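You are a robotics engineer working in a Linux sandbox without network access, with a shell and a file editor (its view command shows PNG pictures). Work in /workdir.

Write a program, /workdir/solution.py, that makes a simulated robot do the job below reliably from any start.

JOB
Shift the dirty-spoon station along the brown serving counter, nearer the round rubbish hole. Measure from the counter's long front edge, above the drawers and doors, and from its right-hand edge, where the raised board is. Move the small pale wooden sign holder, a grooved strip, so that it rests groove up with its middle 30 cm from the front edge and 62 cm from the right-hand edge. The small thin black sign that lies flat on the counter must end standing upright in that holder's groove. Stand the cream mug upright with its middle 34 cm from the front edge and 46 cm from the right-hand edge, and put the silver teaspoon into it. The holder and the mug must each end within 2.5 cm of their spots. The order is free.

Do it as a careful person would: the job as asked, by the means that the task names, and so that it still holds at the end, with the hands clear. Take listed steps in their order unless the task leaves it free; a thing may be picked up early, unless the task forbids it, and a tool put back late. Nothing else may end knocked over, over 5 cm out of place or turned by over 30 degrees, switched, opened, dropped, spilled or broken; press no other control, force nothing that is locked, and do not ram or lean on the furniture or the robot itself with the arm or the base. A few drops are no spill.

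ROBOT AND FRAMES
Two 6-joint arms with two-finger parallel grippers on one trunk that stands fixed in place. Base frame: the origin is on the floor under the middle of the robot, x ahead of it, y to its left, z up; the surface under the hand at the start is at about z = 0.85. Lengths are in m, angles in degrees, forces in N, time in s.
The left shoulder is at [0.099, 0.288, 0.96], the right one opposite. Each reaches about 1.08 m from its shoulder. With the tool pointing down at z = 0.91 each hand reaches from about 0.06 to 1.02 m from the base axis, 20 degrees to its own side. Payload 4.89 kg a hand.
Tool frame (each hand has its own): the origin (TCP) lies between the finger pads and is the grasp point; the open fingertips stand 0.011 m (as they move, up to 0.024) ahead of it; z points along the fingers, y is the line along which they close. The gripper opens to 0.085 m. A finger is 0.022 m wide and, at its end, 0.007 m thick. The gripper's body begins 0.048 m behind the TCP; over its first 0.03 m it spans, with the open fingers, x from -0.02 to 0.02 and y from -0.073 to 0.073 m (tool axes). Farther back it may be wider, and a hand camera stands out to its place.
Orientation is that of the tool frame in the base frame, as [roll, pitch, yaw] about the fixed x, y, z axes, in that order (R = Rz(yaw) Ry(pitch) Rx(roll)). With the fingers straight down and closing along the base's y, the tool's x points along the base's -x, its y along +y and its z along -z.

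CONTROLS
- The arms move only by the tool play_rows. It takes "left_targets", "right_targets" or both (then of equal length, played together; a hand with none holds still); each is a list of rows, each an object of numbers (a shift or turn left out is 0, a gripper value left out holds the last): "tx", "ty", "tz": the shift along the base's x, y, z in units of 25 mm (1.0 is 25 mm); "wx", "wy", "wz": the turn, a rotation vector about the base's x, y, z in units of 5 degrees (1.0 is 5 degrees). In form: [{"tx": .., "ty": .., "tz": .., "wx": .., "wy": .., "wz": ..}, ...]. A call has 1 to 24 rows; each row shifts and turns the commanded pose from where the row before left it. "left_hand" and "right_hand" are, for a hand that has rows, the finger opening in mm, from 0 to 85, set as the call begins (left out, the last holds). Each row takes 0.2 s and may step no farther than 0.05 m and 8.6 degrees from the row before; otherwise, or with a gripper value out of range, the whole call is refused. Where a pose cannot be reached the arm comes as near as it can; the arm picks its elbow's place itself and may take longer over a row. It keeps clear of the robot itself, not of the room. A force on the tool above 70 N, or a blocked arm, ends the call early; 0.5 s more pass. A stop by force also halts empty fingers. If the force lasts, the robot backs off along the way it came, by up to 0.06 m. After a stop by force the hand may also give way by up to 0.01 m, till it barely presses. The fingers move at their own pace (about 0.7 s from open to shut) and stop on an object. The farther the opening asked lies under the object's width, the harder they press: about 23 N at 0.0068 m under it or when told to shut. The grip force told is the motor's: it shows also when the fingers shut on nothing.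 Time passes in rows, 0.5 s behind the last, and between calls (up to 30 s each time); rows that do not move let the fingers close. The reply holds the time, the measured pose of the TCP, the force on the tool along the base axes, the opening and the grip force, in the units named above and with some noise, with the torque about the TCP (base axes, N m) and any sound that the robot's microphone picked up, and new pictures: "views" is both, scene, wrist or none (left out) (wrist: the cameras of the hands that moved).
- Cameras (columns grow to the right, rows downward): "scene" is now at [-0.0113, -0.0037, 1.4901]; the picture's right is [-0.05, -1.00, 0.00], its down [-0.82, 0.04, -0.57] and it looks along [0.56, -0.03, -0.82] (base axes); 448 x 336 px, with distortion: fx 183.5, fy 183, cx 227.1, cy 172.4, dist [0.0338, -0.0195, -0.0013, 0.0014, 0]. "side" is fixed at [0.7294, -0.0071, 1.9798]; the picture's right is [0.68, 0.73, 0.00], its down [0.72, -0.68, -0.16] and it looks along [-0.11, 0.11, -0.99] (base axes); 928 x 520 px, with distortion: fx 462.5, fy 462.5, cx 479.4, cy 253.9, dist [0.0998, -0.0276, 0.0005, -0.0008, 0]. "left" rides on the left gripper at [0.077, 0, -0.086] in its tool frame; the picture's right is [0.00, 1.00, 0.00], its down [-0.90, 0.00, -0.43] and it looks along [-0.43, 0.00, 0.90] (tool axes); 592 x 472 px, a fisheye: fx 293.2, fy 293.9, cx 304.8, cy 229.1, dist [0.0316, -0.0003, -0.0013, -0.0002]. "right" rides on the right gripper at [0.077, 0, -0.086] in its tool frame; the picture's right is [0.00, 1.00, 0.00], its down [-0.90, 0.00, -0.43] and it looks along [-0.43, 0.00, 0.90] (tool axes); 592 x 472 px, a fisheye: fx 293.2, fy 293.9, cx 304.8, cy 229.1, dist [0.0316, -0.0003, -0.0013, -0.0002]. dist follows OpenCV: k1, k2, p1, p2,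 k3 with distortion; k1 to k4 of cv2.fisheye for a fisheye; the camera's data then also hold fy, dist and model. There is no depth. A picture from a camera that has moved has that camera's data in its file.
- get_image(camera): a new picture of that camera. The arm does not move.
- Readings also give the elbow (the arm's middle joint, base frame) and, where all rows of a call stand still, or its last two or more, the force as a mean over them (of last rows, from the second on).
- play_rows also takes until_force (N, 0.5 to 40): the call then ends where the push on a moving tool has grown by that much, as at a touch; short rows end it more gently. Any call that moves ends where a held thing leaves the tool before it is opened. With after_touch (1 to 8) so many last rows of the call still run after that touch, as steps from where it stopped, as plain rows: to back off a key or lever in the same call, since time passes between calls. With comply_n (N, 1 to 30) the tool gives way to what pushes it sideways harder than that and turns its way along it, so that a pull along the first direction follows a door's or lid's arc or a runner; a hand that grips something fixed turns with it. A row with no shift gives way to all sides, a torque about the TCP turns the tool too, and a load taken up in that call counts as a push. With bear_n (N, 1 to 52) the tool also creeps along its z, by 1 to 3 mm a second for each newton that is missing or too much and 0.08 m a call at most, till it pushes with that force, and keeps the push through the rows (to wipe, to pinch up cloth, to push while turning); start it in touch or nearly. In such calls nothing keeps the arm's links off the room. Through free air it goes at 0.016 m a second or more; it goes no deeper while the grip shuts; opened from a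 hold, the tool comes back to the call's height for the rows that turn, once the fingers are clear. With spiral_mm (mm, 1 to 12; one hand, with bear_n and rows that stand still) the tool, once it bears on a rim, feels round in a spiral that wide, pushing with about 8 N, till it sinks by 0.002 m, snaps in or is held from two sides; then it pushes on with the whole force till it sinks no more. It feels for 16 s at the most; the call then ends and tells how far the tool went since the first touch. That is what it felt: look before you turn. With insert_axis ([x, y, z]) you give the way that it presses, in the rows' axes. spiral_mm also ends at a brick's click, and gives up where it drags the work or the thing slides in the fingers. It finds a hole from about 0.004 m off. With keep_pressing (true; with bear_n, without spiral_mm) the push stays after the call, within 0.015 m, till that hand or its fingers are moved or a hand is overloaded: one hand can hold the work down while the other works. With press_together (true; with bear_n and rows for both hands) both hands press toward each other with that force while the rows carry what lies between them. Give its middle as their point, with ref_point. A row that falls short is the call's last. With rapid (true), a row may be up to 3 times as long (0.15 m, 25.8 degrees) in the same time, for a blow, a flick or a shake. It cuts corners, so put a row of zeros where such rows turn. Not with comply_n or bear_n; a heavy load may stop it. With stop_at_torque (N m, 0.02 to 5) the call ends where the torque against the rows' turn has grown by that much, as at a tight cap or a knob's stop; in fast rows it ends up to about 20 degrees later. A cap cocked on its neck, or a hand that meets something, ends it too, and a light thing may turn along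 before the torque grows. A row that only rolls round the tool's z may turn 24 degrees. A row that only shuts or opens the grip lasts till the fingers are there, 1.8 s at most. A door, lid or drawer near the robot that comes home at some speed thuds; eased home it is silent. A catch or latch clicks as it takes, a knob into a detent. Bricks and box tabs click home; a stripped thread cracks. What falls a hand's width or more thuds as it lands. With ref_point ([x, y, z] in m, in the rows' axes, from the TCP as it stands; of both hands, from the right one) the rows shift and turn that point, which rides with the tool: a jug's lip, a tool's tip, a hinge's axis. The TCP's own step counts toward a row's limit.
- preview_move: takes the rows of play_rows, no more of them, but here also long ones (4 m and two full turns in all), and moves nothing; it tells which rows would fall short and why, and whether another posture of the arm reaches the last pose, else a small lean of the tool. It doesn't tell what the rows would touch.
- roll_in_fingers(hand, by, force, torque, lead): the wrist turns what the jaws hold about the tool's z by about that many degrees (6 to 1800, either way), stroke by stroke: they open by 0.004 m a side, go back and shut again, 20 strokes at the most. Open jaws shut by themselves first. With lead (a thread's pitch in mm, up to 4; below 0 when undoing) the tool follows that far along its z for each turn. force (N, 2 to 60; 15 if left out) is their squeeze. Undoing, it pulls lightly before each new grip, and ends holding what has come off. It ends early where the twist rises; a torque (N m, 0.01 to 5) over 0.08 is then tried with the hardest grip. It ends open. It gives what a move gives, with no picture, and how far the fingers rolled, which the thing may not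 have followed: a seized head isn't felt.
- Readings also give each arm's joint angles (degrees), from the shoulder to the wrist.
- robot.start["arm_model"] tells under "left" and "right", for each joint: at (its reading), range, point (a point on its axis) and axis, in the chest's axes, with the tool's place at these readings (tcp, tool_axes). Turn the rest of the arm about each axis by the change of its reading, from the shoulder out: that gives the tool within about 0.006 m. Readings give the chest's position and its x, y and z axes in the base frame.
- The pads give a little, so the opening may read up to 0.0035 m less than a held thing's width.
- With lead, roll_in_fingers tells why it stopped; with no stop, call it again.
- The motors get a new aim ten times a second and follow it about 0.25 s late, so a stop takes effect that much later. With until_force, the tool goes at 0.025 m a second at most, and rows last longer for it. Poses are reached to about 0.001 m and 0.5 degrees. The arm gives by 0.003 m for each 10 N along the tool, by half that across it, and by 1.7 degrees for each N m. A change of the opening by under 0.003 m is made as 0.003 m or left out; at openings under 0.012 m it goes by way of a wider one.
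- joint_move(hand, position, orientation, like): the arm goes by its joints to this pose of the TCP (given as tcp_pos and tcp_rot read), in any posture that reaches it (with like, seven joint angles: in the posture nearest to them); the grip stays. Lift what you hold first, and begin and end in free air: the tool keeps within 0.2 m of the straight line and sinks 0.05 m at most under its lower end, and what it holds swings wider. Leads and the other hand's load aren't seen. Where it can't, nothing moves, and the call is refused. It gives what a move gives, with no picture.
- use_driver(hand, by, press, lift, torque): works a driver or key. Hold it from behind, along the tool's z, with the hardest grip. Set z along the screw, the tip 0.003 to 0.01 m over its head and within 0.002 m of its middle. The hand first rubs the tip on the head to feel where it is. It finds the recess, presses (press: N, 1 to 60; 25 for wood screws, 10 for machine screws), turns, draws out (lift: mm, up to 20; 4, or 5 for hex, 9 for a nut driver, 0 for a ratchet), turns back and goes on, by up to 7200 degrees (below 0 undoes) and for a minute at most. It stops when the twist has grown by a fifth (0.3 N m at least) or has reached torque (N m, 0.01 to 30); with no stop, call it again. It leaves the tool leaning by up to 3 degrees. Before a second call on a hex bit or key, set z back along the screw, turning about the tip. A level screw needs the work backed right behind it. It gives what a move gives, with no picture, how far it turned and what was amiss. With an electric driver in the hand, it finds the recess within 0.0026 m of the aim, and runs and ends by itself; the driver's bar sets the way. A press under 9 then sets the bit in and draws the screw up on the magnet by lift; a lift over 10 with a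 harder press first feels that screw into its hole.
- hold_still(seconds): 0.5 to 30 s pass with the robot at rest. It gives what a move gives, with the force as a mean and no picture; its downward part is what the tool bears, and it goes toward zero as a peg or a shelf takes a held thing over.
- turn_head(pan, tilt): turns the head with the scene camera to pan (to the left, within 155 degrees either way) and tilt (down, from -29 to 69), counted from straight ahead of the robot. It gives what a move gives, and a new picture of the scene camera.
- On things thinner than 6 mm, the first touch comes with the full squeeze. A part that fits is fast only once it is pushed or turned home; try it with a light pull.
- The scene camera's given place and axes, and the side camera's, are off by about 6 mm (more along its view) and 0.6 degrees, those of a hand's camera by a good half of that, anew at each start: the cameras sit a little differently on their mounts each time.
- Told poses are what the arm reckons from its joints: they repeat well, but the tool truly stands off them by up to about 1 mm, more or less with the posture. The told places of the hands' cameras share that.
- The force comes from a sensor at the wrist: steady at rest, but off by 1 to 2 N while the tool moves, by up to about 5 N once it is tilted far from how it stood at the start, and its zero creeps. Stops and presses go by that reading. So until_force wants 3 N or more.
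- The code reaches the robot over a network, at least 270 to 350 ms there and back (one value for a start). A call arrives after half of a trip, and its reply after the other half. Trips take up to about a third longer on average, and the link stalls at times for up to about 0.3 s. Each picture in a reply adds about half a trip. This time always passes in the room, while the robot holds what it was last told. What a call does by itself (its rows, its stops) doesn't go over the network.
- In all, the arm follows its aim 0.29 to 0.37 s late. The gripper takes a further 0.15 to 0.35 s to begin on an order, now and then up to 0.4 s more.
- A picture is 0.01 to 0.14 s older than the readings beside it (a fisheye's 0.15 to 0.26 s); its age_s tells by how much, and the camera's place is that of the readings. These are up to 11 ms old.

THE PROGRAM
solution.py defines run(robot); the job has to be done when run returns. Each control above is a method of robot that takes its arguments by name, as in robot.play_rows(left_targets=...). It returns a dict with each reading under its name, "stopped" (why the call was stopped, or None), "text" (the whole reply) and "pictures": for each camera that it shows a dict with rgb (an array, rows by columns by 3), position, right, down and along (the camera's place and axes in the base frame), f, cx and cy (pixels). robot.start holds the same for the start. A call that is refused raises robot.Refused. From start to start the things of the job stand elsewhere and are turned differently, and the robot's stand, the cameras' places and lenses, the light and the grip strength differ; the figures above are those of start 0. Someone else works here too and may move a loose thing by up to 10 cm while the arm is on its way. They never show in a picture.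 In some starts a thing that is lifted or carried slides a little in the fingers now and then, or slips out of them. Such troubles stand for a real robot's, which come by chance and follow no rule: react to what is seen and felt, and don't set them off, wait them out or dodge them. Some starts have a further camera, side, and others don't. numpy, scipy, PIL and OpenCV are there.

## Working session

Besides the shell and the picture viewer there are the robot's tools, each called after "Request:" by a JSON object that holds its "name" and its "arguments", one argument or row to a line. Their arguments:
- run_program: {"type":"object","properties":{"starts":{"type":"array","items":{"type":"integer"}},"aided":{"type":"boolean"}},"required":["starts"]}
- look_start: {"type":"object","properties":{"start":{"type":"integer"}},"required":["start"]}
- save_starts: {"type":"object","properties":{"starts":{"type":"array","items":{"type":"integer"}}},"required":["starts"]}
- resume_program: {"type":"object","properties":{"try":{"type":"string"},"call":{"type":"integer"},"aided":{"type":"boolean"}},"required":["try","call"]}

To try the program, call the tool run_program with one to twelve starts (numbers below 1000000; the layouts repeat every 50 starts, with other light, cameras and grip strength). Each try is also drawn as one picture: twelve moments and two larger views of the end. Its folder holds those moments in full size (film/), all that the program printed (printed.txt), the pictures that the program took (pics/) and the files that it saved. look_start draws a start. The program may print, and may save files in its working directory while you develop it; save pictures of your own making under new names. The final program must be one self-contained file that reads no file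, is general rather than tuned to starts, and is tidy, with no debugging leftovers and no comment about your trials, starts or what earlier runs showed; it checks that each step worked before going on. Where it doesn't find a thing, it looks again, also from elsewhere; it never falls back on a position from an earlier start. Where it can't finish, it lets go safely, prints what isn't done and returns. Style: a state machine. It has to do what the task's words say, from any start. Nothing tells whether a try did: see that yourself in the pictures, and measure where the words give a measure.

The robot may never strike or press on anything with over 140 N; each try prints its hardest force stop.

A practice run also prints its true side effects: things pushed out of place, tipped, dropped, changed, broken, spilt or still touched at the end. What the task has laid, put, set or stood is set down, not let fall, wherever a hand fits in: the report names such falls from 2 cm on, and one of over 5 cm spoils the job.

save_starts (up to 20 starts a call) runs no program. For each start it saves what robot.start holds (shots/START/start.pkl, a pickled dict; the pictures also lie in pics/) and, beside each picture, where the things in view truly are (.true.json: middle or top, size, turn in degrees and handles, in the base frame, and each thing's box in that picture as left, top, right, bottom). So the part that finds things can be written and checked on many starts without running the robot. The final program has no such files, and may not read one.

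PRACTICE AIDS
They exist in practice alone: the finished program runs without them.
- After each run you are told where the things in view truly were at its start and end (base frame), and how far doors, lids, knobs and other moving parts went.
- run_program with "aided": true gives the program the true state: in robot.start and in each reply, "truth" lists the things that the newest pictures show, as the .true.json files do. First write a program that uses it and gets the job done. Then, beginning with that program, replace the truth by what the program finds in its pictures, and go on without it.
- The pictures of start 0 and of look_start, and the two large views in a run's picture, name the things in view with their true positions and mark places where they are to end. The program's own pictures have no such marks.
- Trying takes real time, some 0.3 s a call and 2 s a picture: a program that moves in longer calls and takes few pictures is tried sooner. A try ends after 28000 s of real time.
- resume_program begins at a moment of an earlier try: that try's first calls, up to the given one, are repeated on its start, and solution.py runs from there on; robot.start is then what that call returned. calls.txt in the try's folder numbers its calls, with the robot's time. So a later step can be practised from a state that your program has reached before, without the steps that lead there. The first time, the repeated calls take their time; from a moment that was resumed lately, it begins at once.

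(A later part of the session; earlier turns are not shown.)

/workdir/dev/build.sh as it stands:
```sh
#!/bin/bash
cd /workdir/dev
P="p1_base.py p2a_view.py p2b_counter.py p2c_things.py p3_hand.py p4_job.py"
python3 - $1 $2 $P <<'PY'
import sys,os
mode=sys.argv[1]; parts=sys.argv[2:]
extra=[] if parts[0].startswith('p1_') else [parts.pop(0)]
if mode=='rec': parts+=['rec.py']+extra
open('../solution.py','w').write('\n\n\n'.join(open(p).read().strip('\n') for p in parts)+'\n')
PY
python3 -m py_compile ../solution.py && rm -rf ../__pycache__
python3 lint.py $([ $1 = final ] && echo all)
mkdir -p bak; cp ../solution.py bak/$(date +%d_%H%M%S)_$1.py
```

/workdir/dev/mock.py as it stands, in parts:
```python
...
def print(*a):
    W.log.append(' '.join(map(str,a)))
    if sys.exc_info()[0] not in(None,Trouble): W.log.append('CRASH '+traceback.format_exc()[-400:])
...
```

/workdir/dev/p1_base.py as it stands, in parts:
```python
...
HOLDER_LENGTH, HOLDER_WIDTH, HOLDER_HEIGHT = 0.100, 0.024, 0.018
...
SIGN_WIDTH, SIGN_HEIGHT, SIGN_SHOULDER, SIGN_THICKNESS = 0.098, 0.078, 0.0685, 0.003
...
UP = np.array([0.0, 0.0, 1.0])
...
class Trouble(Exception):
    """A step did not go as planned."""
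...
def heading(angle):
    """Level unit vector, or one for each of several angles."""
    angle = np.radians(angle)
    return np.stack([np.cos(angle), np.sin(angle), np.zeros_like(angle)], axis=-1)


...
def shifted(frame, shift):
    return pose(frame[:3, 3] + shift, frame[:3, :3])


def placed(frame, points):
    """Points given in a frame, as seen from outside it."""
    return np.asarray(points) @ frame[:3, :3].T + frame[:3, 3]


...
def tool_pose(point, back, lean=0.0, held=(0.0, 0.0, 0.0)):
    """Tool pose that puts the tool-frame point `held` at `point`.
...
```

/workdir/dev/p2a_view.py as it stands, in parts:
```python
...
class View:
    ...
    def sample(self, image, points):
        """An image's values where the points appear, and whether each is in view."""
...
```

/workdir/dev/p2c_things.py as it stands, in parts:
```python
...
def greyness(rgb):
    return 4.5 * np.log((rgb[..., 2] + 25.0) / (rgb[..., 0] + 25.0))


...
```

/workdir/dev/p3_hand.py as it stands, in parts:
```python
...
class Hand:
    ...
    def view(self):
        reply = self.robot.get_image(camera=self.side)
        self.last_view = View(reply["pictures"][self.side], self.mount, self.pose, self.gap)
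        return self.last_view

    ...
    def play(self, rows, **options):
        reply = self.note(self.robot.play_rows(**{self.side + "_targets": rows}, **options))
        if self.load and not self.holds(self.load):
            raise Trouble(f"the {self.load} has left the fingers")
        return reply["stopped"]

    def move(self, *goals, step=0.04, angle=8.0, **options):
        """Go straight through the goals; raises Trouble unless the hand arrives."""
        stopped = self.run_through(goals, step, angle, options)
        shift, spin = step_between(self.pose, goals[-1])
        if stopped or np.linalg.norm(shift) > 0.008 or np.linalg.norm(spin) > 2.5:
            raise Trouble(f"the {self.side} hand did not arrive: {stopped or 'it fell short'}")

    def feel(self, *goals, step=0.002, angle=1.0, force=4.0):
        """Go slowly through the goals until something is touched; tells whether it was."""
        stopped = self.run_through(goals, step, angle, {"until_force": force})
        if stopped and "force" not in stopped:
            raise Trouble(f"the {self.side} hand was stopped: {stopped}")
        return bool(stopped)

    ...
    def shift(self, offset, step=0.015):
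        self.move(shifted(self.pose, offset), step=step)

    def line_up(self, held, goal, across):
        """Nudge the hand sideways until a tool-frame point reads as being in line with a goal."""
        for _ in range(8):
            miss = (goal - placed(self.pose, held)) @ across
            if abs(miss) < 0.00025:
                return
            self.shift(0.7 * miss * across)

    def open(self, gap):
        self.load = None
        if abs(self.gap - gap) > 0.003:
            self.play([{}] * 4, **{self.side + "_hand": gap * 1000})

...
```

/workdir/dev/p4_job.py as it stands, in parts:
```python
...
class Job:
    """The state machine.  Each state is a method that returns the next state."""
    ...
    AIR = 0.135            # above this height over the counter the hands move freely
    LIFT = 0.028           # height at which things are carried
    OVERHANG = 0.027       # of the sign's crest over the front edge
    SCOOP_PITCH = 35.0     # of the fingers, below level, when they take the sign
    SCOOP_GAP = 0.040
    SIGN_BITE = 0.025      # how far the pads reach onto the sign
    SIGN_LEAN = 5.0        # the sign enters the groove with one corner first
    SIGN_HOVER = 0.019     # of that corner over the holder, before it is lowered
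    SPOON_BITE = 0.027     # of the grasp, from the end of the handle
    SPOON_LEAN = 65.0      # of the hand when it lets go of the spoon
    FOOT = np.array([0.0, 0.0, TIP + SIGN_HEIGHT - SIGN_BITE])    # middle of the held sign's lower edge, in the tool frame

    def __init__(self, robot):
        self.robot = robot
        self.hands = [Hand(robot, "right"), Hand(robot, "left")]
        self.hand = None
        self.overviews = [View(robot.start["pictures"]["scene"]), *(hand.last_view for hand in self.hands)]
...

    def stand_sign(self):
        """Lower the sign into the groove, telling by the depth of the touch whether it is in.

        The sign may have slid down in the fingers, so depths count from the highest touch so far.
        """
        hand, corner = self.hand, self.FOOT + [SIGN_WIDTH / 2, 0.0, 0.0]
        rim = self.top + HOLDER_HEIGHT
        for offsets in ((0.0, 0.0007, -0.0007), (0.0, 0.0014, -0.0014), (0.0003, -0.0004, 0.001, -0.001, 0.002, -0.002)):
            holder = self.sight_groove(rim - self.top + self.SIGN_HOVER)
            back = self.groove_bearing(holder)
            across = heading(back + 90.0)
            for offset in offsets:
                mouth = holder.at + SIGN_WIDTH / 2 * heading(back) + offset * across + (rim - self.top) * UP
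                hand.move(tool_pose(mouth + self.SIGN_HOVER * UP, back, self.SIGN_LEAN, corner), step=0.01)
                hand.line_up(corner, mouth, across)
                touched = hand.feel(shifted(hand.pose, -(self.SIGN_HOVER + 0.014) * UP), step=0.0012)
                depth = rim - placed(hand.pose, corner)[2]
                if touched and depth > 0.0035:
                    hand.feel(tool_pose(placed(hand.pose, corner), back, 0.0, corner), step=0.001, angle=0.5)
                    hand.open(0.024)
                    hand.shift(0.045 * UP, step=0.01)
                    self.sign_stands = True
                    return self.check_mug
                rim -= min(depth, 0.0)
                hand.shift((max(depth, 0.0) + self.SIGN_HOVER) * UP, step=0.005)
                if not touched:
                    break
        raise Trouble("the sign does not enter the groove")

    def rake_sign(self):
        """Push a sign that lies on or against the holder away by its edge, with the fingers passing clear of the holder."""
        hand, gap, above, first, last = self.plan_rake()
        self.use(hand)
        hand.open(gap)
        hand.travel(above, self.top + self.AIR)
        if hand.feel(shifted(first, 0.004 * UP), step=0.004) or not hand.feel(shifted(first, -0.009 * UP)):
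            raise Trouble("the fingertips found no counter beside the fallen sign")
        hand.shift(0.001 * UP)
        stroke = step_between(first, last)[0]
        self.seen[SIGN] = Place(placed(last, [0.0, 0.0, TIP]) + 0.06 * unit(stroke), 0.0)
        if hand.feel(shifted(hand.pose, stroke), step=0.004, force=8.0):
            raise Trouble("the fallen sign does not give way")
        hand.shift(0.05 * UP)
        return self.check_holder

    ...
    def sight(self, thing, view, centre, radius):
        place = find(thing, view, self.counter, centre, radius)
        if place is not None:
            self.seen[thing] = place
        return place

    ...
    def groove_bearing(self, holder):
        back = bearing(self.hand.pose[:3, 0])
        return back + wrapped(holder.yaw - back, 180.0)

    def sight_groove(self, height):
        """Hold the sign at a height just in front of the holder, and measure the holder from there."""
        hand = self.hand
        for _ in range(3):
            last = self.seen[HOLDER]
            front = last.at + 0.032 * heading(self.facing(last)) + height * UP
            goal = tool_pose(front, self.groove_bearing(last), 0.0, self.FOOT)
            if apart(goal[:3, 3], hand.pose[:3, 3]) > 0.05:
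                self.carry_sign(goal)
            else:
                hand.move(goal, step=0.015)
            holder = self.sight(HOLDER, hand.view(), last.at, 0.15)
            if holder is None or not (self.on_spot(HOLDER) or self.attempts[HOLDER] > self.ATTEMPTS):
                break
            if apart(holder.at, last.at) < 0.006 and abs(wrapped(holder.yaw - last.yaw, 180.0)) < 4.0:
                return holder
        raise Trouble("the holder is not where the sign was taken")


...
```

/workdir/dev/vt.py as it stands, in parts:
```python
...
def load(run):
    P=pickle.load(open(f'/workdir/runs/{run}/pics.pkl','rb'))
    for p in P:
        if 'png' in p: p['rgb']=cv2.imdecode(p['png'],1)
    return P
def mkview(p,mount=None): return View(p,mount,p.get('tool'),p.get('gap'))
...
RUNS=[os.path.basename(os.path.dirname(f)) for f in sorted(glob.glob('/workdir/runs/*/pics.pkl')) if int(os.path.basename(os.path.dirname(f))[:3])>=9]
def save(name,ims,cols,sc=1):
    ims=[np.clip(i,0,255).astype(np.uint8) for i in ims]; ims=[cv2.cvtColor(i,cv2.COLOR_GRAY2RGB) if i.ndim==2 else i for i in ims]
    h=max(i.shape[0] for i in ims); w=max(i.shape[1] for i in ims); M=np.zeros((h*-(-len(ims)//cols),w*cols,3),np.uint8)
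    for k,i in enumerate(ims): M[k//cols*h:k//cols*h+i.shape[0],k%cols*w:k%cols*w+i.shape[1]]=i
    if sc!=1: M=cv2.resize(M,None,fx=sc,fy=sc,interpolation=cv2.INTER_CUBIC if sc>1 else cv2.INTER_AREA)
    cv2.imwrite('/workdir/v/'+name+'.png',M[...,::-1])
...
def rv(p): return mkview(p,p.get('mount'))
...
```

```bash
cd /workdir/dev; cat > t32.py <<'E'
import sys,re,glob
exec(open('vt.py').read())
ims=[]
for run in [r for r in RUNS if int(r[:3])>=17]:
    P=load(run)
    for i,p in enumerate(P):
        if 'sight_groove' in p['tag']:
            v=rv(p); v.free[:]=1; out=[]
            ys=np.arange(-0.007,0.00701,0.0001)
            for z in(0.03,0.045,0.06,0.072):
                pts=placed(p['tool'],np.array([[(0.049,y,zz) for y in ys] for zz in np.linspace(z-0.004,z+0.004,9)]))
                r,_=v.sample(v.rgb[...,0],pts); r=r.mean(0); bg=np.interp(ys,[ys[5],ys[-6]],[r[:10].mean(),r[-10:].mean()]); d=np.clip(1-r/bg-0.15,0,None)
                out.append((round(d@ys/d.sum()*1000,2),round((d+.15>(d.max()+.15)/2).sum()*0.1,1)))
            print(run,i,[(float(a),float(b)) for a,b in out])
            if len(ims)<8 and i==[k for k,q in enumerate(P) if 'sight_groove' in q['tag']][0] and run[:3]=='019': ims.append(p['rgb'][60:300,200:420])
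save('d',ims,4,1.4)
E
python3 t32.py; grep -h -A12 '"dirty spoons holder groove"' ../shots/0/pics/000_side.true.json | tr -d ' \n' | cut -c1-400
```

```text
017_start103 35 [(nan, 14.1), (nan, 14.1), (nan, 14.1), (-1.89, 14.1)]
017_start106 38 [(nan, 14.1), (nan, 14.1), (nan, 14.1), (nan, 14.1)]
017_start108 32 [(nan, 14.1), (nan, 14.1), (nan, 14.1), (-2.17, 14.1)]
017_start108 45 [(nan, 14.1), (nan, 14.1), (nan, 14.1), (nan, 14.1)]
017_start108 57 [(nan, 14.1), (nan, 14.1), (nan, 14.1), (nan, 14.1)]
017_start170 41 [(nan, 14.1), (nan, 14.1), (nan, 14.1), (nan, 14.1)]
018_start103 32 [(nan, 14.1), (nan, 14.1), (nan, 14.1), (-1.57, 14.1)]
018_start103 55 [(nan, 14.1), (1.35, 14.1), (-0.89, 14.1), (-1.08, 14.1)]
018_start106 32 [(nan, 14.1), (nan, 14.1), (-1.71, 14.1), (nan, 14.1)]
018_start170 38 [(nan, 14.1), (nan, 14.1), (nan, 14.1), (nan, 14.1)]
018_start170 50 [(-0.1, 14.1), (0.02, 14.1), (-0.11, 3.1), (-0.34, 14.1)]
019_start210 32 [(nan, 14.1), (nan, 14.1), (nan, 14.1), (nan, 14.1)]
019_start212 41 [(nan, 14.1), (nan, 14.1), (nan, 14.1), (nan, 14.1)]
019_start213 43 [(1.12, 14.1), (1.04, 14.1), (1.14, 14.1), (0.7, 14.1)]
019_start213 44 [(0.16, 14.1), (-0.02, 3.6), (0.1, 3.5), (0.26, 14.1)]
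019_start214 35 [(nan, 14.1), (nan, 14.1), (nan, 14.1), (nan, 14.1)]
019_start215 40 [(nan, 14.1), (1.77, 14.1), (-0.63, 14.1), (-0.21, 14.1)]
019_start215 41 [(nan, 14.1), (1.28, 14.1), (-0.99, 14.1), (0.31, 14.1)]
019_start215 42 [(nan, 14.1), (1.89, 14.1), (-0.77, 14.1), (-1.17, 14.1)]
019_start216 41 [(-2.79, 14.1), (-2.86, 14.1), (nan, 14.1), (nan, 14.1)]
019_start216 42 [(nan, 14.1), (nan, 14.1), (nan, 14.1), (-1.74, 14.1)]
019_start217 36 [(-2.09, 14.1), (nan, 14.1), (nan, 14.1), (nan, 14.1)]
019_start218 35 [(nan, 14.1), (nan, 14.1), (-1.51, 14.1), (nan, 14.1)]
019_start219 35 [(nan, 14.1), (nan, 14.1), (0.5, 14.1), (-0.07, 14.1)]
019_start219 36 [(nan, 14.1), (nan, 14.1), (1.43, 14.1), (0.85, 14.1)]
019_start219 37 [(nan, 14.1), (nan, 14.1), (nan, 14.1), (0.98, 14.1)]
019_start221 38 [(-0.62, 14.1), (0.46, 14.1), (-0.77, 14.1), (nan, 14.1)]
{"time_s":0.0,"things":[{"name":"signholder","centre":[0.512,0.292,0.859],"size":[0.101,0.024,0.018],"yaw":-82.0,"tilt":0,"foot_top_z":[0.85,0.868],"box":[490,162,522,200]},{"name":"middlecountertop","top":[0.813,0.035,0.85],"size":[0.48,0.15],"yaw":-45.0},{"name":"dirtyspoonssign","centre":[0.418,0.093,0.851],"size":[0.098,0.003,0.078],"yaw":-45.0,"tilt":90,"foot_top_z":[0.85,0.853],"box":[406,19/workdir/dev/t32.py:13: RuntimeWarning: invalid value encountered in scalar divide
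  out.append((round(d@ys/d.sum()*1000,2),round((d+.15>(d.max()+.15)/2).sum()*0.1,1)))
```

View /workdir/v/d.png

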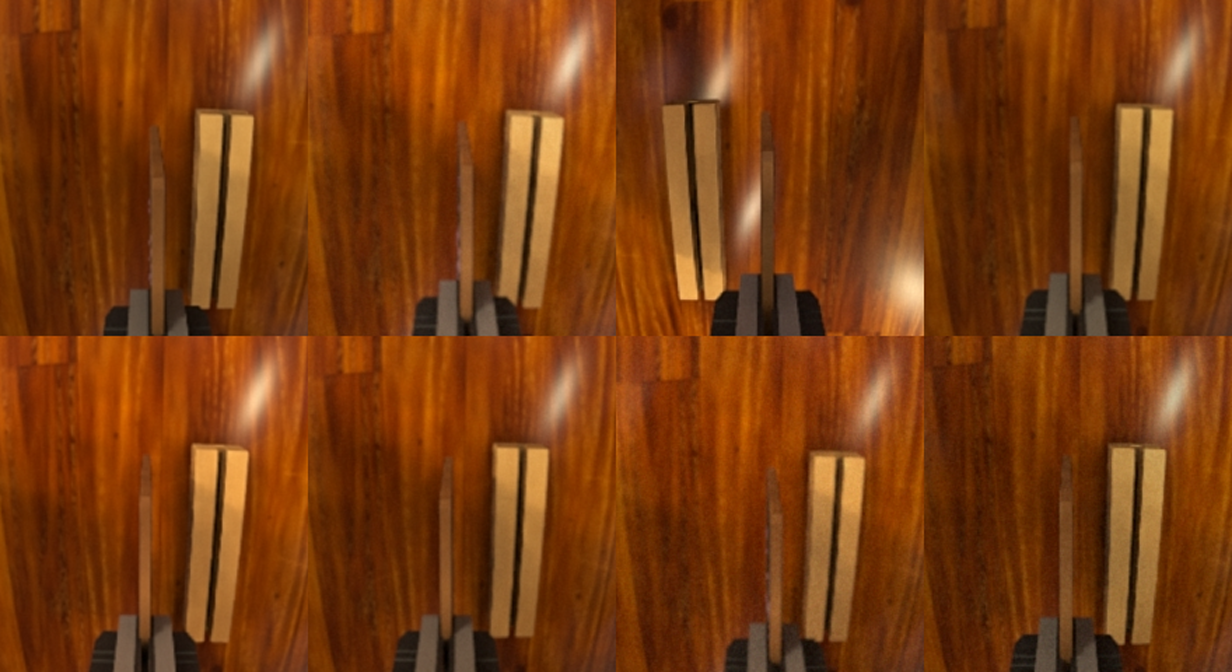

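```bash
cd /workdir/dev; cat > t32.py <<'E'
import sys,re,glob
exec(open('vt.py').read())
ims=[]
for run in [r for r in RUNS if int(r[:3])>=18]:
    P=load(run)
    for i,p in enumerate(P):
        if 'sight_groove' in p['tag']:
            v=rv(p); v.free[:]=1
            ys=np.arange(-0.006,0.00601,0.0001); zs=np.linspace(0.095,0.015,150)
            pts=placed(p['tool'],np.array([[(0.049,y,z) for y in ys] for z in zs]))
            im,_=v.sample(v.rgb,pts); im=im*1.5
            g=greyness(im/1.5)[60:130].mean(0); bg=np.interp(ys,[ys[5],ys[-6]],[g[:15].mean(),g[-15:].mean()]); d=g-bg; d=np.clip(d-0.4*d.max(),0,None)
            y=d@ys/d.sum()*1000; print(run,i,round(y,2),round((g-bg).max(),2),end=' | ')
            im[::6,45]=im[::6,75]=(0,255,0); im=np.ascontiguousarray(im); cv2.putText(im,run[-3:]+' %d'%i,(2,12),0,.4,(255,255,255)); ims.append(im)
save('d',ims,8,1.2)
E
python3 t32.py
```

```text
018_start103 32 0.04 3.34 | 018_start103 55 -0.38 2.8 | 018_start106 32 -0.25 3.25 | 018_start170 38 0.2 4.07 | 018_start170 50 -0.14 4.01 | 019_start210 32 -0.39 3.07 | 019_start212 41 -0.31 3.81 | 019_start213 43 0.73 3.47 | 019_start213 44 -0.02 3.25 | 019_start214 35 -0.36 2.45 | 019_start215 40 0.55 3.66 | 019_start215 41 0.11 3.56 | 019_start215 42 0.46 3.68 | 019_start216 41 -0.06 2.97 | 019_start216 42 -0.1 3.7 | 019_start217 36 -0.55 3.51 | 019_start218 35 0.08 2.77 | 019_start219 35 -0.17 3.67 | 019_start219 36 0.2 3.61 | 019_start219 37 0.01 3.49 | 019_start221 38 -0.16 4.19 | 
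```

View /workdir/v/d.png

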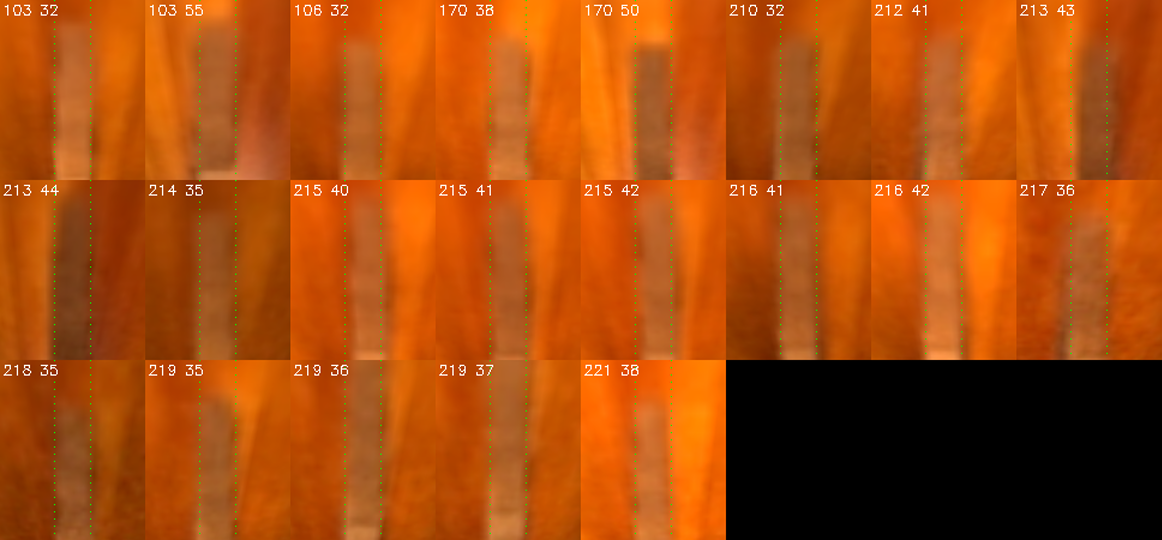

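```bash
cd /workdir/dev; cat > t33.py <<'E'
import sys,re,glob
exec(open('vt.py').read())
for run in ['019_start213','019_start215','019_start219','019_start216']:
    P=load(run); Ms=[(i,p['tag'][-20:],np.linalg.inv(p['tool'])@mkview(p).told) for i,p in enumerate(P) if p['cam']=='right' and i>4]
    c=placed(np.linalg.inv(Ms[0][2]),[0.049,0,0.07]); A=np.array([placed(M,c) for _,_,M in Ms])*1000; A-=np.median(A,0)
    print(run,'std',A.std(0).round(2),[(i,a.round(2).tolist()) for (i,t,_),a in zip(Ms,A) if 'groove' in t and 'look' not in t])
print([k for k in P[20] if k not in('png','rgb','truth')]); print(P[20]['position'],P[20]['right'],P[20]['tool'][:3,3])
E
python3 t33.py; awk '/sight_groove/{f=1} f' ../runs/019_start215/log.txt | grep -v "pic " | cut -c1-130 | head -30; cat exp4.py
```

```text
019_start213 std [0.27 0.32 0.23] [(43, [-0.92, 0.93, -0.25]), (44, [-0.32, 0.05, -0.41])]
019_start215 std [0.32 0.2  0.22] [(40, [0.16, 0.05, 0.25]), (41, [-0.27, -0.43, -0.22]), (42, [-0.02, -0.07, 0.35])]
019_start219 std [0.22 0.21 0.22] [(35, [-0.22, 0.06, 0.14]), (36, [-0.13, 0.37, -0.24]), (37, [-0.03, 0.12, 0.23])]
019_start216 std [0.17 0.27 0.22] [(41, [-0.27, -0.03, 0.84]), (42, [-0.05, -0.09, -0.1])]
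['position', 'right', 'down', 'along', 'f', 'cx', 'cy', 'fy', 'dist', 'model', 'age_s', 'cam', 'tag', 'fresh', 't', 'n', 'tool', 'gap', 'mount', 'seen', 'load']
[0.4293 0.0615 1.0592] [ 0.4996  0.8663 -0.0086] [0.52   0.0081 1.0132]
168 292.9 stand_sign.sight_groove.carry_sign.carry_low.move r n20  pos[0.7066, -0.0308, 0.9622] F[-1.0, -0.6, 1.1] gap0.0029 q[21,
169 stand_sign.sight_groove get_image
170 295.3 stand_sign.move r n4  pos[0.7249, -0.0022, 0.9669] F[-0.7, -1.0, 0.7] gap0.0029 q[24, 42, 0, 59, 102, 94, 69] 
171 298.5 stand_sign.feel r n24 {'until_force': 4.0} pos[0.7259, -0.002, 0.9568] F[-1.3, -0.7, 1.9] gap0.0029 q[24, 42, 0, 59, 104
172 300.3 stand_sign.shift.move r n4  pos[0.7257, -0.002, 0.9761] F[-1.4, -1.2, 0.5] gap0.0029 q[24, 42, 0, 58, 101, 94, 69] 
173 301.6 stand_sign.move r n1  pos[0.7249, -0.0029, 0.9756] F[-0.6, -0.7, 0.8] gap0.0029 q[24, 42, 0, 58, 101, 94, 69] 
174 302.7 stand_sign.line_up.shift.move r n1  pos[0.7249, -0.0029, 0.9756] F[-1.1, -0.7, 0.7] gap0.0029 q[24, 42, 0, 58, 101, 94, 
175 303.9 stand_sign.line_up.shift.move r n1  pos[0.724, -0.0032, 0.9757] F[-1.1, -0.7, 0.9] gap0.0029 q[24, 41, 0, 58, 102, 94, 6
176 305.2 stand_sign.line_up.shift.move r n1  pos[0.7241, -0.0033, 0.9755] F[-0.6, -0.6, 0.9] gap0.0029 q[24, 41, 0, 58, 102, 94, 
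177 306.4 stand_sign.line_up.shift.move r n1  pos[0.725, -0.0022, 0.9755] F[-1.0, -0.7, 0.5] gap0.0029 q[24, 42, 0, 58, 101, 94, 6
178 307.6 stand_sign.line_up.shift.move r n1  pos[0.725, -0.0024, 0.9757] F[-0.9, -0.6, 0.4] gap0.0029 q[24, 42, 0, 58, 101, 94, 6
179 308.7 stand_sign.line_up.shift.move r n1  pos[0.7238, -0.0037, 0.9756] F[-0.9, -0.3, 0.8] gap0.0029 q[24, 41, 0, 58, 102, 94, 
180 309.9 stand_sign.line_up.shift.move r n1  pos[0.7238, -0.0037, 0.9756] F[-1.0, -0.9, 0.5] gap0.0029 q[24, 41, 0, 58, 102, 94, 
181 311.1 stand_sign.line_up.shift.move r n1  pos[0.7249, -0.0024, 0.9755] F[-0.8, -0.4, 0.6] gap0.0029 q[24, 42, 0, 58, 101, 94, 
182 315.8 stand_sign.feel r n24 {'until_force': 4.0} pos[0.725, -0.0022, 0.9567] F[-0.9, -0.3, 1.6] gap0.0029 q[24, 42, 0, 60, 104
183 317.6 stand_sign.shift.move r n4  pos[0.7248, -0.0026, 0.9761] F[-0.9, -0.4, 0.6] gap0.0029 q[24, 42, 0, 58, 101, 94, 69] 
184 318.7 stand_sign.move r n1  pos[0.7257, -0.001, 0.9758] F[-1.0, -0.5, 0.8] gap0.0029 q[24, 42, 0, 57, 101, 95, 70] 
185 319.9 stand_sign.line_up.shift.move r n1  pos[0.7258, -0.001, 0.9758] F[-1.1, -0.4, 0.5] gap0.0029 q[24, 42, 0, 57, 101, 95, 7
186 321.2 stand_sign.line_up.shift.move r n1  pos[0.726, -0.0022, 0.9759] F[-0.4, -0.4, 0.4] gap0.0029 q[24, 42, 0, 57, 101, 95, 7
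187 322.4 stand_sign.line_up.shift.move r n1  pos[0.726, -0.0022, 0.9759] F[-1.1, -0.5, 0.4] gap0.0029 q[24, 42, 0, 57, 101, 95, 7
188 323.5 stand_sign.line_up.shift.move r n1  pos[0.726, -0.0022, 0.9759] F[-0.7, -0.5, 0.5] gap0.0029 q[24, 42, 0, 57, 101, 95, 7
189 324.7 stand_sign.line_up.shift.move r n1  pos[0.726, -0.0022, 0.9759] F[-0.6, -0.3, 0.7] gap0.0029 q[24, 42, 0, 57, 101, 95, 7
190 325.9 stand_sign.line_up.shift.move r n1  pos[0.7259, -0.0014, 0.9755] F[-1.3, -0.6, 0.8] gap0.0029 q[24, 42, 0, 57, 101, 95, 
191 330.5 stand_sign.feel r n24 {'until_force': 4.0} pos[0.7261, -0.0014, 0.9569] F[-0.8, -0.3, 1.9] gap0.0029 q[24, 42, 0, 59, 10
192 332.3 stand_sign.shift.move r n4  pos[0.726, -0.0014, 0.9759] F[-0.8, 0.1, 0.1] gap0.0029 q[24, 42, 0, 57, 101, 95, 70] 
193 333.9 stand_sign.sight_groove.move r n3  pos[0.707, -0.0297, 0.9718] F[-0.9, 0.0, 1.1] gap0.0029 q[21, 38, 0, 64, 102, 90, 67]
194 stand_sign.sight_groove get_image
195 336.2 stand_sign.move r n4  pos[0.7252, -0.0025, 0.9764] F[-1.1, -0.5, 0.7] gap0.0029 q[24, 42, 0, 58, 101, 94, 69] 
196 341.1 stand_sign.feel r n24 {'until_force': 4.0} pos[0.7257, -0.0024, 0.9565] F[-0.8, -0.2, 1.6] gap0.0029 q[24, 42, 0, 60, 10
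197 342.9 stand_sign.shift.move r n4  pos[0.7254, -0.0024, 0.9759] F[-0.6, -0.6, 0.5] gap0.0029 q[24, 42, 0, 58, 101, 94, 69] 
def run(robot):
    S={}
    def note(r):
        S['T']=pose(r['right_tcp_pos'],Rotation.from_euler('xyz',r['right_tcp_rot'],degrees=True).as_matrix()); S['r']=r; return r
    def rows(goals,step,ang=5):
        P=interpolate(S['T'],goals,step,ang); R=[]
        for a,b in zip([S['T'],*P],P):
            s,w=step_between(a,b); R.append(dict(zip(('tx','ty','tz','wx','wy','wz'),[*map(float,s/0.025),*map(float,w/5)])))
        return R[:24]
    def go(*goals,step=0.01,ang=5,**k): return note(robot.play_rows(right_targets=rows(goals,step,ang),**k))
    def truth():
        r=robot.get_image(camera='right'); t={x['name']:x for x in r['truth']}
        return t.get('sign holder'),t.get('dirty spoons sign')
    note(robot.play_rows(right_targets=[{}]))
    FOOT=np.array([0,0,TIP+SIGN_HEIGHT-0.025]); corner=FOOT+[SIGN_WIDTH/2,0,0]
    h=np.array([0.801,-0.078,0.85]); back=bearing(S['T'][:3,0]); back+=wrapped(-45-back,180); n=heading(back+90); al=heading(back)
    print('back',back)
    end=h+0.049*al+0.0018*UP
    def rep(tag,c=corner,e=None):
        p=placed(S['T'],c)-(end if e is None else e); r=S['r']
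        print(f"{tag}: across {p@n*1000:.2f} along {p@al*1000:.2f} depth {(0.018-p[2])*1000:.2f} F{r['right_force']} t{r['t']} {(r['stopped'] or '')[:200]}")
    def over(off,z=0.003): return tool_pose(end+off*n+(0.018+z)*UP,back,5,corner)
    go(shifted(S['T'],0.012*UP)); go(over(0,0.012)); rep('high')
    for k in range(6): go(over(0)); rep('same')
    for k in range(3): note(robot.play_rows(right_targets=[{}])); rep('zero')
    for k in range(6): note(robot.play_rows(right_targets=[{'tx':0.0005*n[0]/0.025,'ty':0.0005*n[1]/0.025}])); rep('+0.5')
    for k in range(6): note(robot.play_rows(right_targets=[{'tx':-0.0005*n[0]/0.025,'ty':-0.0005*n[1]/0.025}])); rep('-0.5')
    for k in range(4): note(robot.play_rows(right_targets=[{'tz':0.002/0.025}])); rep('up2')
    for k in range(4): note(robot.play_rows(right_targets=[{'tz':-0.002/0.025}])); rep('down2')
    for method,off in (('sweep',0.002),('sweep',-0.002),('spiral',0.002),('spiral',-0.002)):
        go(over(off,0.012)); go(over(off)); go(over(off,-0.015),step=0.001,until_force=4); rep(f'{method} {off} touch')
        if method=='sweep':
            d=-np.sign(off)*0.00025/0.025
            r=note(robot.play_rows(right_targets=[{'tx':d*n[0],'ty':d*n[1]}]*16,bear_n=2.5)); rep('  swept')
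        else:
            r=note(robot.play_rows(right_targets=[{}]*2,bear_n=6,spiral_mm=3)); rep('  spiral'); print('   ',r['text'][:400])
        go(shifted(S['T'],0.02*UP),step=0.005); go(shifted(S['T'],-0.03*heading(45))); H,G=truth(); print('   holder',H and (H['centre'],H['yaw']),G and (G['centre'],G['tilt']))
        go(shifted(S['T'],0.005*UP))
        if H: end=np.array([*H['centre'][:2],0.85])+0.049*al+0.0018*UP
```

```bash
cd /workdir/dev; python3 - <<'E'
s=open('p4_job.py').read()
a=s.index('    def stand_sign(self):'); b=s.index('    def rake_sign(self):')
s=s[:a]+'''    def stand_sign(self):
        """Lower the sign into the groove, telling by the depth of the touch whether it is in.

        The sign may have slid down in the fingers, so depths count from the highest touch so far.
        """
        hand, corner = self.hand, self.FOOT + [SIGN_WIDTH / 2, 0.0, 0.0]
        rim = self.top + HOLDER_HEIGHT
        for offsets in self.GROOVE_PROBES:
            holder = self.sight_groove(rim - self.top + self.SIGN_HOVER)
            back = self.groove_bearing(holder)
            across = heading(back + 90.0)
            for offset in offsets:
                mouth = holder.at + SIGN_WIDTH / 2 * heading(back) + offset * across + (rim - self.top) * UP
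                hand.move(tool_pose(mouth + self.SIGN_HOVER * UP, back, self.SIGN_LEAN, corner), step=0.01)
                hand.line_up(corner, mouth, across)
                if not hand.feel(shifted(hand.pose, -(self.SIGN_HOVER + 0.017) * UP), step=0.0012):
                    hand.shift((self.SIGN_HOVER + 0.017) * UP, step=0.005)
                    break
                rim = max(rim, placed(hand.pose, corner)[2])
                if rim - placed(hand.pose, corner)[2] > 0.0035:
                    level = tool_pose(placed(hand.pose, self.FOOT), back, 0.0, self.FOOT)
                    hand.feel(level, shifted(level, -0.013 * UP), step=0.001, angle=0.5)
                    if rim - placed(hand.pose, self.FOOT)[2] > 0.0045:
                        hand.open(0.024)
                        hand.shift(0.045 * UP, step=0.01)
                        self.sign_stands = True
                        return self.check_mug
                hand.shift((rim + self.SIGN_HOVER - placed(hand.pose, corner)[2]) * UP, step=0.005)
        raise Trouble("the sign does not enter the groove")

'''+s[b:]
s=s.replace('''    SPOON_BITE = 0.027 ''','''    GROOVE_PROBES = np.array([(0.0, 0.5, -0.5), (0.0, 0.9, -0.9), (0.3, -0.3, 1.3), (0.0, -1.3, 0.6)]) / 1000
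    SPOON_BITE = 0.027 ''')
s=s.replace('''                hand.move(goal, step=0.015)
            holder = self.sight(''','''                hand.move(goal, step=0.015)
            hand.settle()
            holder = self.sight(''')
open('p4_job.py','w').write(s)
s=open('p3_hand.py').read()
s=s.replace('''    def line_up(self, held, goal, across):
        """Nudge the hand sideways until a tool-frame point reads as being in line with a goal."""
''','''    def settle(self):
        self.play([{}] * 5)

    def line_up(self, held, goal, across):
        """Nudge the hand sideways until a tool-frame point reads as being in line with a goal."""
        self.settle()
''')
open('p3_hand.py','w').write(s)
E
cat > force2.py <<'E'
# probe statistics: never release during the first rounds
import random
def edge_offset(view):
    ys=np.arange(-0.006,0.00601,0.0001)
    pts=placed(view.tool,np.array([[(0.049,y,z) for y in ys] for z in np.linspace(0.03,0.065,36)]))
    g=view.sample(greyness(view.rgb),pts)[0].mean(0); d=g-np.interp(ys,ys[[5,-6]],[g[:15].mean(),g[-15:].mean()]); d=np.clip(d-0.4*d.max(),0,None)
    return d@ys/d.sum()
_ss=Job.stand_sign; DONE=[]
def stand_sign(self):
    hand, corner = self.hand, self.FOOT + [SIGN_WIDTH / 2, 0.0, 0.0]; rim=self.top+HOLDER_HEIGHT
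    while len(DONE)<8:
        holder=self.sight_groove(rim-self.top+self.SIGN_HOVER); back=self.groove_bearing(holder); across=heading(back+90); e=edge_offset(hand.last_view); DONE.append(1)
        for k in range(4):
            mid=holder.at+SIGN_WIDTH/2*heading(back)+(rim-self.top)*UP; off=random.uniform(-.0011,.0011); mouth=mid+off*across
            hand.move(tool_pose(mouth+self.SIGN_HOVER*UP,back,self.SIGN_LEAN,corner),step=0.01); hand.line_up(corner,mouth,across)
            a=(placed(hand.pose,corner)-mid)@across
            t=hand.feel(shifted(hand.pose,-(self.SIGN_HOVER+0.017)*UP),step=0.0012); p=placed(hand.pose,corner)
            REC.log.write('PROBE %d %.2f %.2f %.2f %.2f %.1f %.1f %d\n'%(len(DONE),e*1e3,off*1e3,a*1e3,(p-mid)@across*1e3,(p[2]-self.top-HOLDER_HEIGHT)*1e3,(rim-p[2])*1e3,across@self.counter.inward>0))
            deep=rim-p[2]>.0035; rim=max(rim,p[2]); hand.shift((rim+self.SIGN_HOVER-p[2])*UP,step=0.005)
            if deep and k>0: break
    return _ss(self)
Job.stand_sign=stand_sign
E
./build.sh rec force2.py
```

```text
(no output)
```

Request:
{"name": "run_program", "arguments": {
  "starts": [215,222,223,224],
  "aided": false
}}

```text
start 215: the program ran to its end; ended at 721 s after 396 calls; force stops 0; side effects: none; picture: runs/020_start215/film.png
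truly, at the start (base frame, m): sign holder middle [0.441, 0.292, 0.859], turned -82.0 degrees; middle counter top top [0.742, 0.035, 0.85], turned -45.0 degrees; dirty spoons sign middle [0.347, 0.093, 0.851], turned -45.0 degrees; dirty spoons holder groove top [0.441, 0.292, 0.857], turned -82.0 degrees; dirty spoon mug middle [0.522, 0.282, 0.894], turned -3.0 degrees; teaspoon middle [0.598, -0.105, 0.855], turned -25.0 degrees; sugar sachet middle [0.387, 0.518, 0.895], turned -28.0 degrees; sweetener sachet middle [0.371, 0.529, 0.899], turned -103.0 degrees; cinnamon sachet middle [0.401, 0.522, 0.889], turned -59.0 degrees; sugar sachet middle [0.378, 0.508, 0.884], turned -17.0 degrees; iced doughnut middle [0.634, 0.373, 0.906], turned 165.0 degrees; sweetener sachet middle [0.368, 0.528, 0.894], turned -88.0 degrees; demerara sachet middle [0.39, 0.529, 0.89], turned 42.0 degrees; cinnamon sachet middle [0.4, 0.531, 0.89], turned -23.0 degrees; sachet jar clip middle [0.34, 0.508, 0.882], turned to 150.0 degrees (shut 0.0, open 150.0); sugar sachet middle [0.388, 0.54, 0.889], turned 16.0 degrees
truly, at the end (base frame, m): sign holder middle [0.73, -0.008, 0.859], turned -46.0 degrees; middle counter top top [0.742, 0.035, 0.85], turned -45.0 degrees; dirty spoons sign middle [0.729, -0.007, 0.896], turned -46.0 degrees; dirty spoons holder groove top [0.73, -0.008, 0.857], turned -46.0 degrees; dirty spoon mug middle [0.868, -0.094, 0.894], turned 7.0 degrees; teaspoon middle [0.886, -0.073, 0.911], turned -164.0 degrees; mini doughnut middle [0.913, 0.037, 0.876], turned 137.0 degrees; mini doughnut middle [0.956, 0.024, 0.876], turned -107.0 degrees; gingerbread biscuit middle [0.883, 0.152, 0.868], turned -67.0 degrees; gingerbread biscuit middle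 [0.812, 0.205, 0.872], turned -44.0 degrees; mini doughnut middle [0.944, 0.067, 0.868], turned -72.0 degrees; mini doughnut middle [0.94, 0.104, 0.886], turned 170.0 degrees; mini doughnut middle [0.978, -0.006, 0.88], turned 14.0 degrees; gingerbread biscuit middle [0.779, 0.231, 0.874], turned -42.0 degrees; stale mini doughnut middle [0.971, 0.066, 0.884]; gingerbread biscuit middle [0.867, 0.194, 0.87], turned -53.0 degrees
truly, parts that move: sachet jar clip turns from 0 (shut) to 150 (open) degrees: 150 at the start, 150 to 150 on the way, 150 at the end; dispenser tap turns from 0 (shut) to 90 (open) degrees: 0 at the start, 0 to 0 on the way, 0 at the end; top counter drawer slides from 0 (shut) to 380 (open) mm: 0 at the start, 0 to 0 on the way, 0 at the end; middle counter drawer slides from 0 (shut) to 380 (open) mm: 0 at the start, 0 to 0 on the way, 0 at the end
Done: the mug and the holder are on their spots, with the spoon and the sign in them.
counter [ 0.9564 -0.6585  0.8497] 44.95 1.152

start 222: the program ran to its end; ended at 744 s after 383 calls; force stops 0; side effects: none; picture: runs/020_start222/film.png
truly, at the start (base frame, m): sign holder middle [0.477, 0.256, 0.859], turned -82.0 degrees; middle counter top top [0.778, 0.0, 0.85], turned -45.0 degrees; dirty spoons sign middle [0.383, 0.057, 0.851], turned -45.0 degrees; dirty spoons holder groove top [0.477, 0.256, 0.857], turned -82.0 degrees; dirty spoon mug middle [0.557, 0.246, 0.894], turned -3.0 degrees; teaspoon middle [0.61, -0.149, 0.855], turned -1.0 degrees; sugar sachet middle [0.423, 0.483, 0.895], turned -28.0 degrees; sweetener sachet middle [0.406, 0.494, 0.899], turned -103.0 degrees; cinnamon sachet middle [0.436, 0.487, 0.889], turned -59.0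 degrees; sugar sachet middle [0.414, 0.473, 0.884], turned -17.0 degrees; iced doughnut middle [0.669, 0.338, 0.906], turned 165.0 degrees; sweetener sachet middle [0.404, 0.492, 0.894], turned -88.0 degrees; demerara sachet middle [0.425, 0.494, 0.89], turned 42.0 degrees; cinnamon sachet middle [0.435, 0.495, 0.89], turned -23.0 degrees; sachet jar clip middle [0.375, 0.472, 0.882], turned to 150.0 degrees (shut 0.0, open 150.0); sugar sachet middle [0.423, 0.505, 0.889], turned 16.0 degrees
truly, at the end (base frame, m): sign holder middle [0.764, -0.041, 0.859], turned -45.0 degrees; middle counter top top [0.778, 0.0, 0.85], turned -45.0 degrees; dirty spoons sign middle [0.763, -0.04, 0.896], turned -45.0 degrees; dirty spoons holder groove top [0.764, -0.041, 0.857], turned -45.0 degrees; dirty spoon mug middle [0.903, -0.13, 0.894], turned 8.0 degrees; teaspoon middle [0.922, -0.109, 0.912], turned -164.0 degrees; mini doughnut middle [0.948, 0.001, 0.876], turned 137.0 degrees; mini doughnut middle [0.991, -0.012, 0.876], turned -107.0 degrees; gingerbread biscuit middle [0.919, 0.116, 0.868], turned -67.0 degrees; gingerbread biscuit middle [0.848, 0.17, 0.872], turned -44.0 degrees; mini doughnut middle [0.98, 0.031, 0.868], turned -72.0 degrees; mini doughnut middle [0.975, 0.069, 0.886], turned 170.0 degrees; gingerbread biscuit middle [0.814, 0.195, 0.874], turned -42.0 degrees; mini doughnut middle [1.013, -0.041, 0.88], turned 14.0 degrees; stale mini doughnut middle [1.007, 0.031, 0.884]; gingerbread biscuit middle [0.903, 0.159, 0.87], turned -53.0 degrees
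truly, parts that move: sachet jar clip turns from 0 (shut) to 150 (open) degrees: 150 at the start, 150 to 150 on the way, 150 at the end; top counter drawer slides from 0 (shut) to 380 (open) mm: 0 at the start, 0 to 0 on the way, 0 at the end; crockery cupboard door turns from 0 (shut) to 90 (open) degrees: 0 at the start, 0 to 0 on the way, 0 at the end; middle counter drawer slides from 0 (shut) to 380 (open) mm: 0 at the start, 0 to 0 on the way, 0 at the end
Done: the mug and the holder are on their spots, with the spoon and the sign in them.
counter [ 0.9906 -0.693   0.85  ] 45.02 1.147

start 223: the program ran to its end; ended at 688 s after 340 calls; force stops 0; side effects: none; picture: runs/020_start223/film.png
truly, at the start (base frame, m): sign holder middle [0.477, 0.256, 0.859], turned -82.0 degrees; middle counter top top [0.778, 0.0, 0.85], turned -45.0 degrees; dirty spoons sign middle [0.383, 0.057, 0.851], turned -45.0 degrees; dirty spoons holder groove top [0.477, 0.256, 0.857], turned -82.0 degrees; dirty spoon mug middle [0.557, 0.246, 0.894], turned -3.0 degrees; teaspoon middle [0.64, -0.111, 0.855], turned -58.0 degrees; iced doughnut middle [0.669, 0.338, 0.906], turned 165.0 degrees; iced doughnut middle [0.72, 0.338, 0.931]; iced doughnut middle [0.663, 0.34, 0.875], turned -45.0 degrees; sugar sachet middle [0.423, 0.483, 0.895], turned -28.0 degrees; sugar sachet middle [0.414, 0.473, 0.884], turned -17.0 degrees; cinnamon sachet middle [0.436, 0.487, 0.889], turned -59.0 degrees; sweetener sachet middle [0.406, 0.494, 0.899], turned -103.0 degrees; demerara sachet middle [0.425, 0.494, 0.89], turned 42.0 degrees; cinnamon sachet middle [0.435, 0.495, 0.89], turned -23.0 degrees; sweetener sachet middle [0.404, 0.492, 0.894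], turned -88.0 degrees
truly, at the end (base frame, m): sign holder middle [0.765, -0.041, 0.859], turned -45.0 degrees; middle counter top top [0.778, 0.0, 0.85], turned -45.0 degrees; dirty spoons sign middle [0.764, -0.038, 0.896], turned -45.0 degrees; dirty spoons holder groove top [0.765, -0.041, 0.857], turned -45.0 degrees; dirty spoon mug middle [0.902, -0.13, 0.894], turned 13.0 degrees; teaspoon middle [0.922, -0.11, 0.912], turned -169.0 degrees; mini doughnut middle [0.948, 0.001, 0.876], turned 137.0 degrees; mini doughnut middle [0.991, -0.012, 0.876], turned -107.0 degrees; gingerbread biscuit middle [0.919, 0.116, 0.868], turned -67.0 degrees; gingerbread biscuit middle [0.848, 0.17, 0.872], turned -44.0 degrees; mini doughnut middle [0.98, 0.031, 0.868], turned -72.0 degrees; mini doughnut middle [0.975, 0.069, 0.886], turned 170.0 degrees; gingerbread biscuit middle [0.814, 0.195, 0.874], turned -42.0 degrees; mini doughnut middle [1.013, -0.041, 0.88], turned 14.0 degrees; stale mini doughnut middle [1.007, 0.031, 0.884]; gingerbread biscuit middle [0.903, 0.159, 0.87], turned -53.0 degrees
truly, parts that move: top counter drawer slides from 0 (shut) to 380 (open) mm: 0 at the start, 0 to 0 on the way, 0 at the end; sachet jar clip turns from 0 (shut) to 150 (open) degrees: 150 at the start, 150 to 150 on the way, 150 at the end; middle counter drawer slides from 0 (shut) to 380 (open) mm: 0 at the start, 0 to 0 on the way, 0 at the end
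move_mug: the mug is no longer where it was seen
Done: the mug and the holder are on their spots, with the spoon and the sign in them.
counter [ 0.9914 -0.6924  0.8497] 45.05 1.151

start 224: the program ran to its end; ended at 681 s after 367 calls; force stops 0; side effects: none; picture: runs/020_start224/film.png
truly, at the start (base frame, m): sign holder middle [0.441, 0.292, 0.859], turned -82.0 degrees; middle counter top top [0.742, 0.035, 0.85], turned -45.0 degrees; dirty spoons sign middle [0.347, 0.093, 0.851], turned -45.0 degrees; dirty spoons holder groove top [0.441, 0.292, 0.857], turned -82.0 degrees; dirty spoon mug middle [0.522, 0.282, 0.894], turned -3.0 degrees; teaspoon middle [0.614, -0.077, 0.855], turned -118.0 degrees; sugar sachet middle [0.387, 0.518, 0.895], turned -28.0 degrees; sweetener sachet middle [0.371, 0.529, 0.899], turned -103.0 degrees; cinnamon sachet middle [0.401, 0.522, 0.889], turned -59.0 degrees; sugar sachet middle [0.378, 0.508, 0.884], turned -17.0 degrees; sweetener sachet middle [0.368, 0.528, 0.894], turned -88.0 degrees; demerara sachet middle [0.39, 0.529, 0.89], turned 42.0 degrees; cinnamon sachet middle [0.4, 0.531, 0.89], turned -23.0 degrees; iced doughnut middle [0.634, 0.373, 0.906], turned 165.0 degrees; sugar sachet middle [0.389, 0.513, 0.876], turned 21.0 degrees; sugar sachet middle [0.388, 0.54, 0.889], turned 16.0 degrees
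truly, at the end (base frame, m): sign holder middle [0.731, -0.004, 0.859], turned -44.0 degrees; middle counter top top [0.742, 0.035, 0.85], turned -45.0 degrees; dirty spoons sign middle [0.731, -0.004, 0.896], turned -44.0 degrees; dirty spoons holder groove top [0.731, -0.004, 0.857], turned -44.0 degrees; dirty spoon mug middle [0.867, -0.095, 0.894], turned 8.0 degrees; teaspoon middle [0.888, -0.075, 0.913], turned -165.0 degrees; mini doughnut middle [0.913, 0.037, 0.876], turned 137.0 degrees; mini doughnut middle [0.956, 0.024, 0.876], turned -107.0 degrees; gingerbread biscuit middle [0.883, 0.152, 0.868], turned -67.0 degrees; gingerbread biscuit middle [0.812, 0.205, 0.872], turned -44.0 degrees; mini doughnut middle [0.944, 0.067, 0.868], turned -72.0 degrees; mini doughnut middle [0.94, 0.104, 0.886], turned 170.0 degrees; gingerbread biscuit middle [0.779, 0.231, 0.874], turned -42.0 degrees; mini doughnut middle [0.978, -0.006, 0.88], turned 14.0 degrees; stale mini doughnut middle [0.971, 0.066, 0.884]; gingerbread biscuit middle [0.867, 0.194, 0.87], turned -53.0 degrees
truly, parts that move: dispenser tap turns from 0 (shut) to 90 (open) degrees: 0 at the start, 0 to 0 on the way, 0 at the end; top counter drawer slides from 0 (shut) to 380 (open) mm: 0 at the start, 0 to 0 on the way, 0 at the end; sachet jar clip turns from 0 (shut) to 150 (open) degrees: 150 at the start, 150 to 150 on the way, 150 at the end; middle counter drawer slides from 0 (shut) to 380 (open) mm: 0 at the start, 0 to 0 on the way, 0 at the end
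Done: the mug and the holder are on their spots, with the spoon and the sign in them.
counter [ 0.9557 -0.6577  0.8499] 45.03 1.383
```

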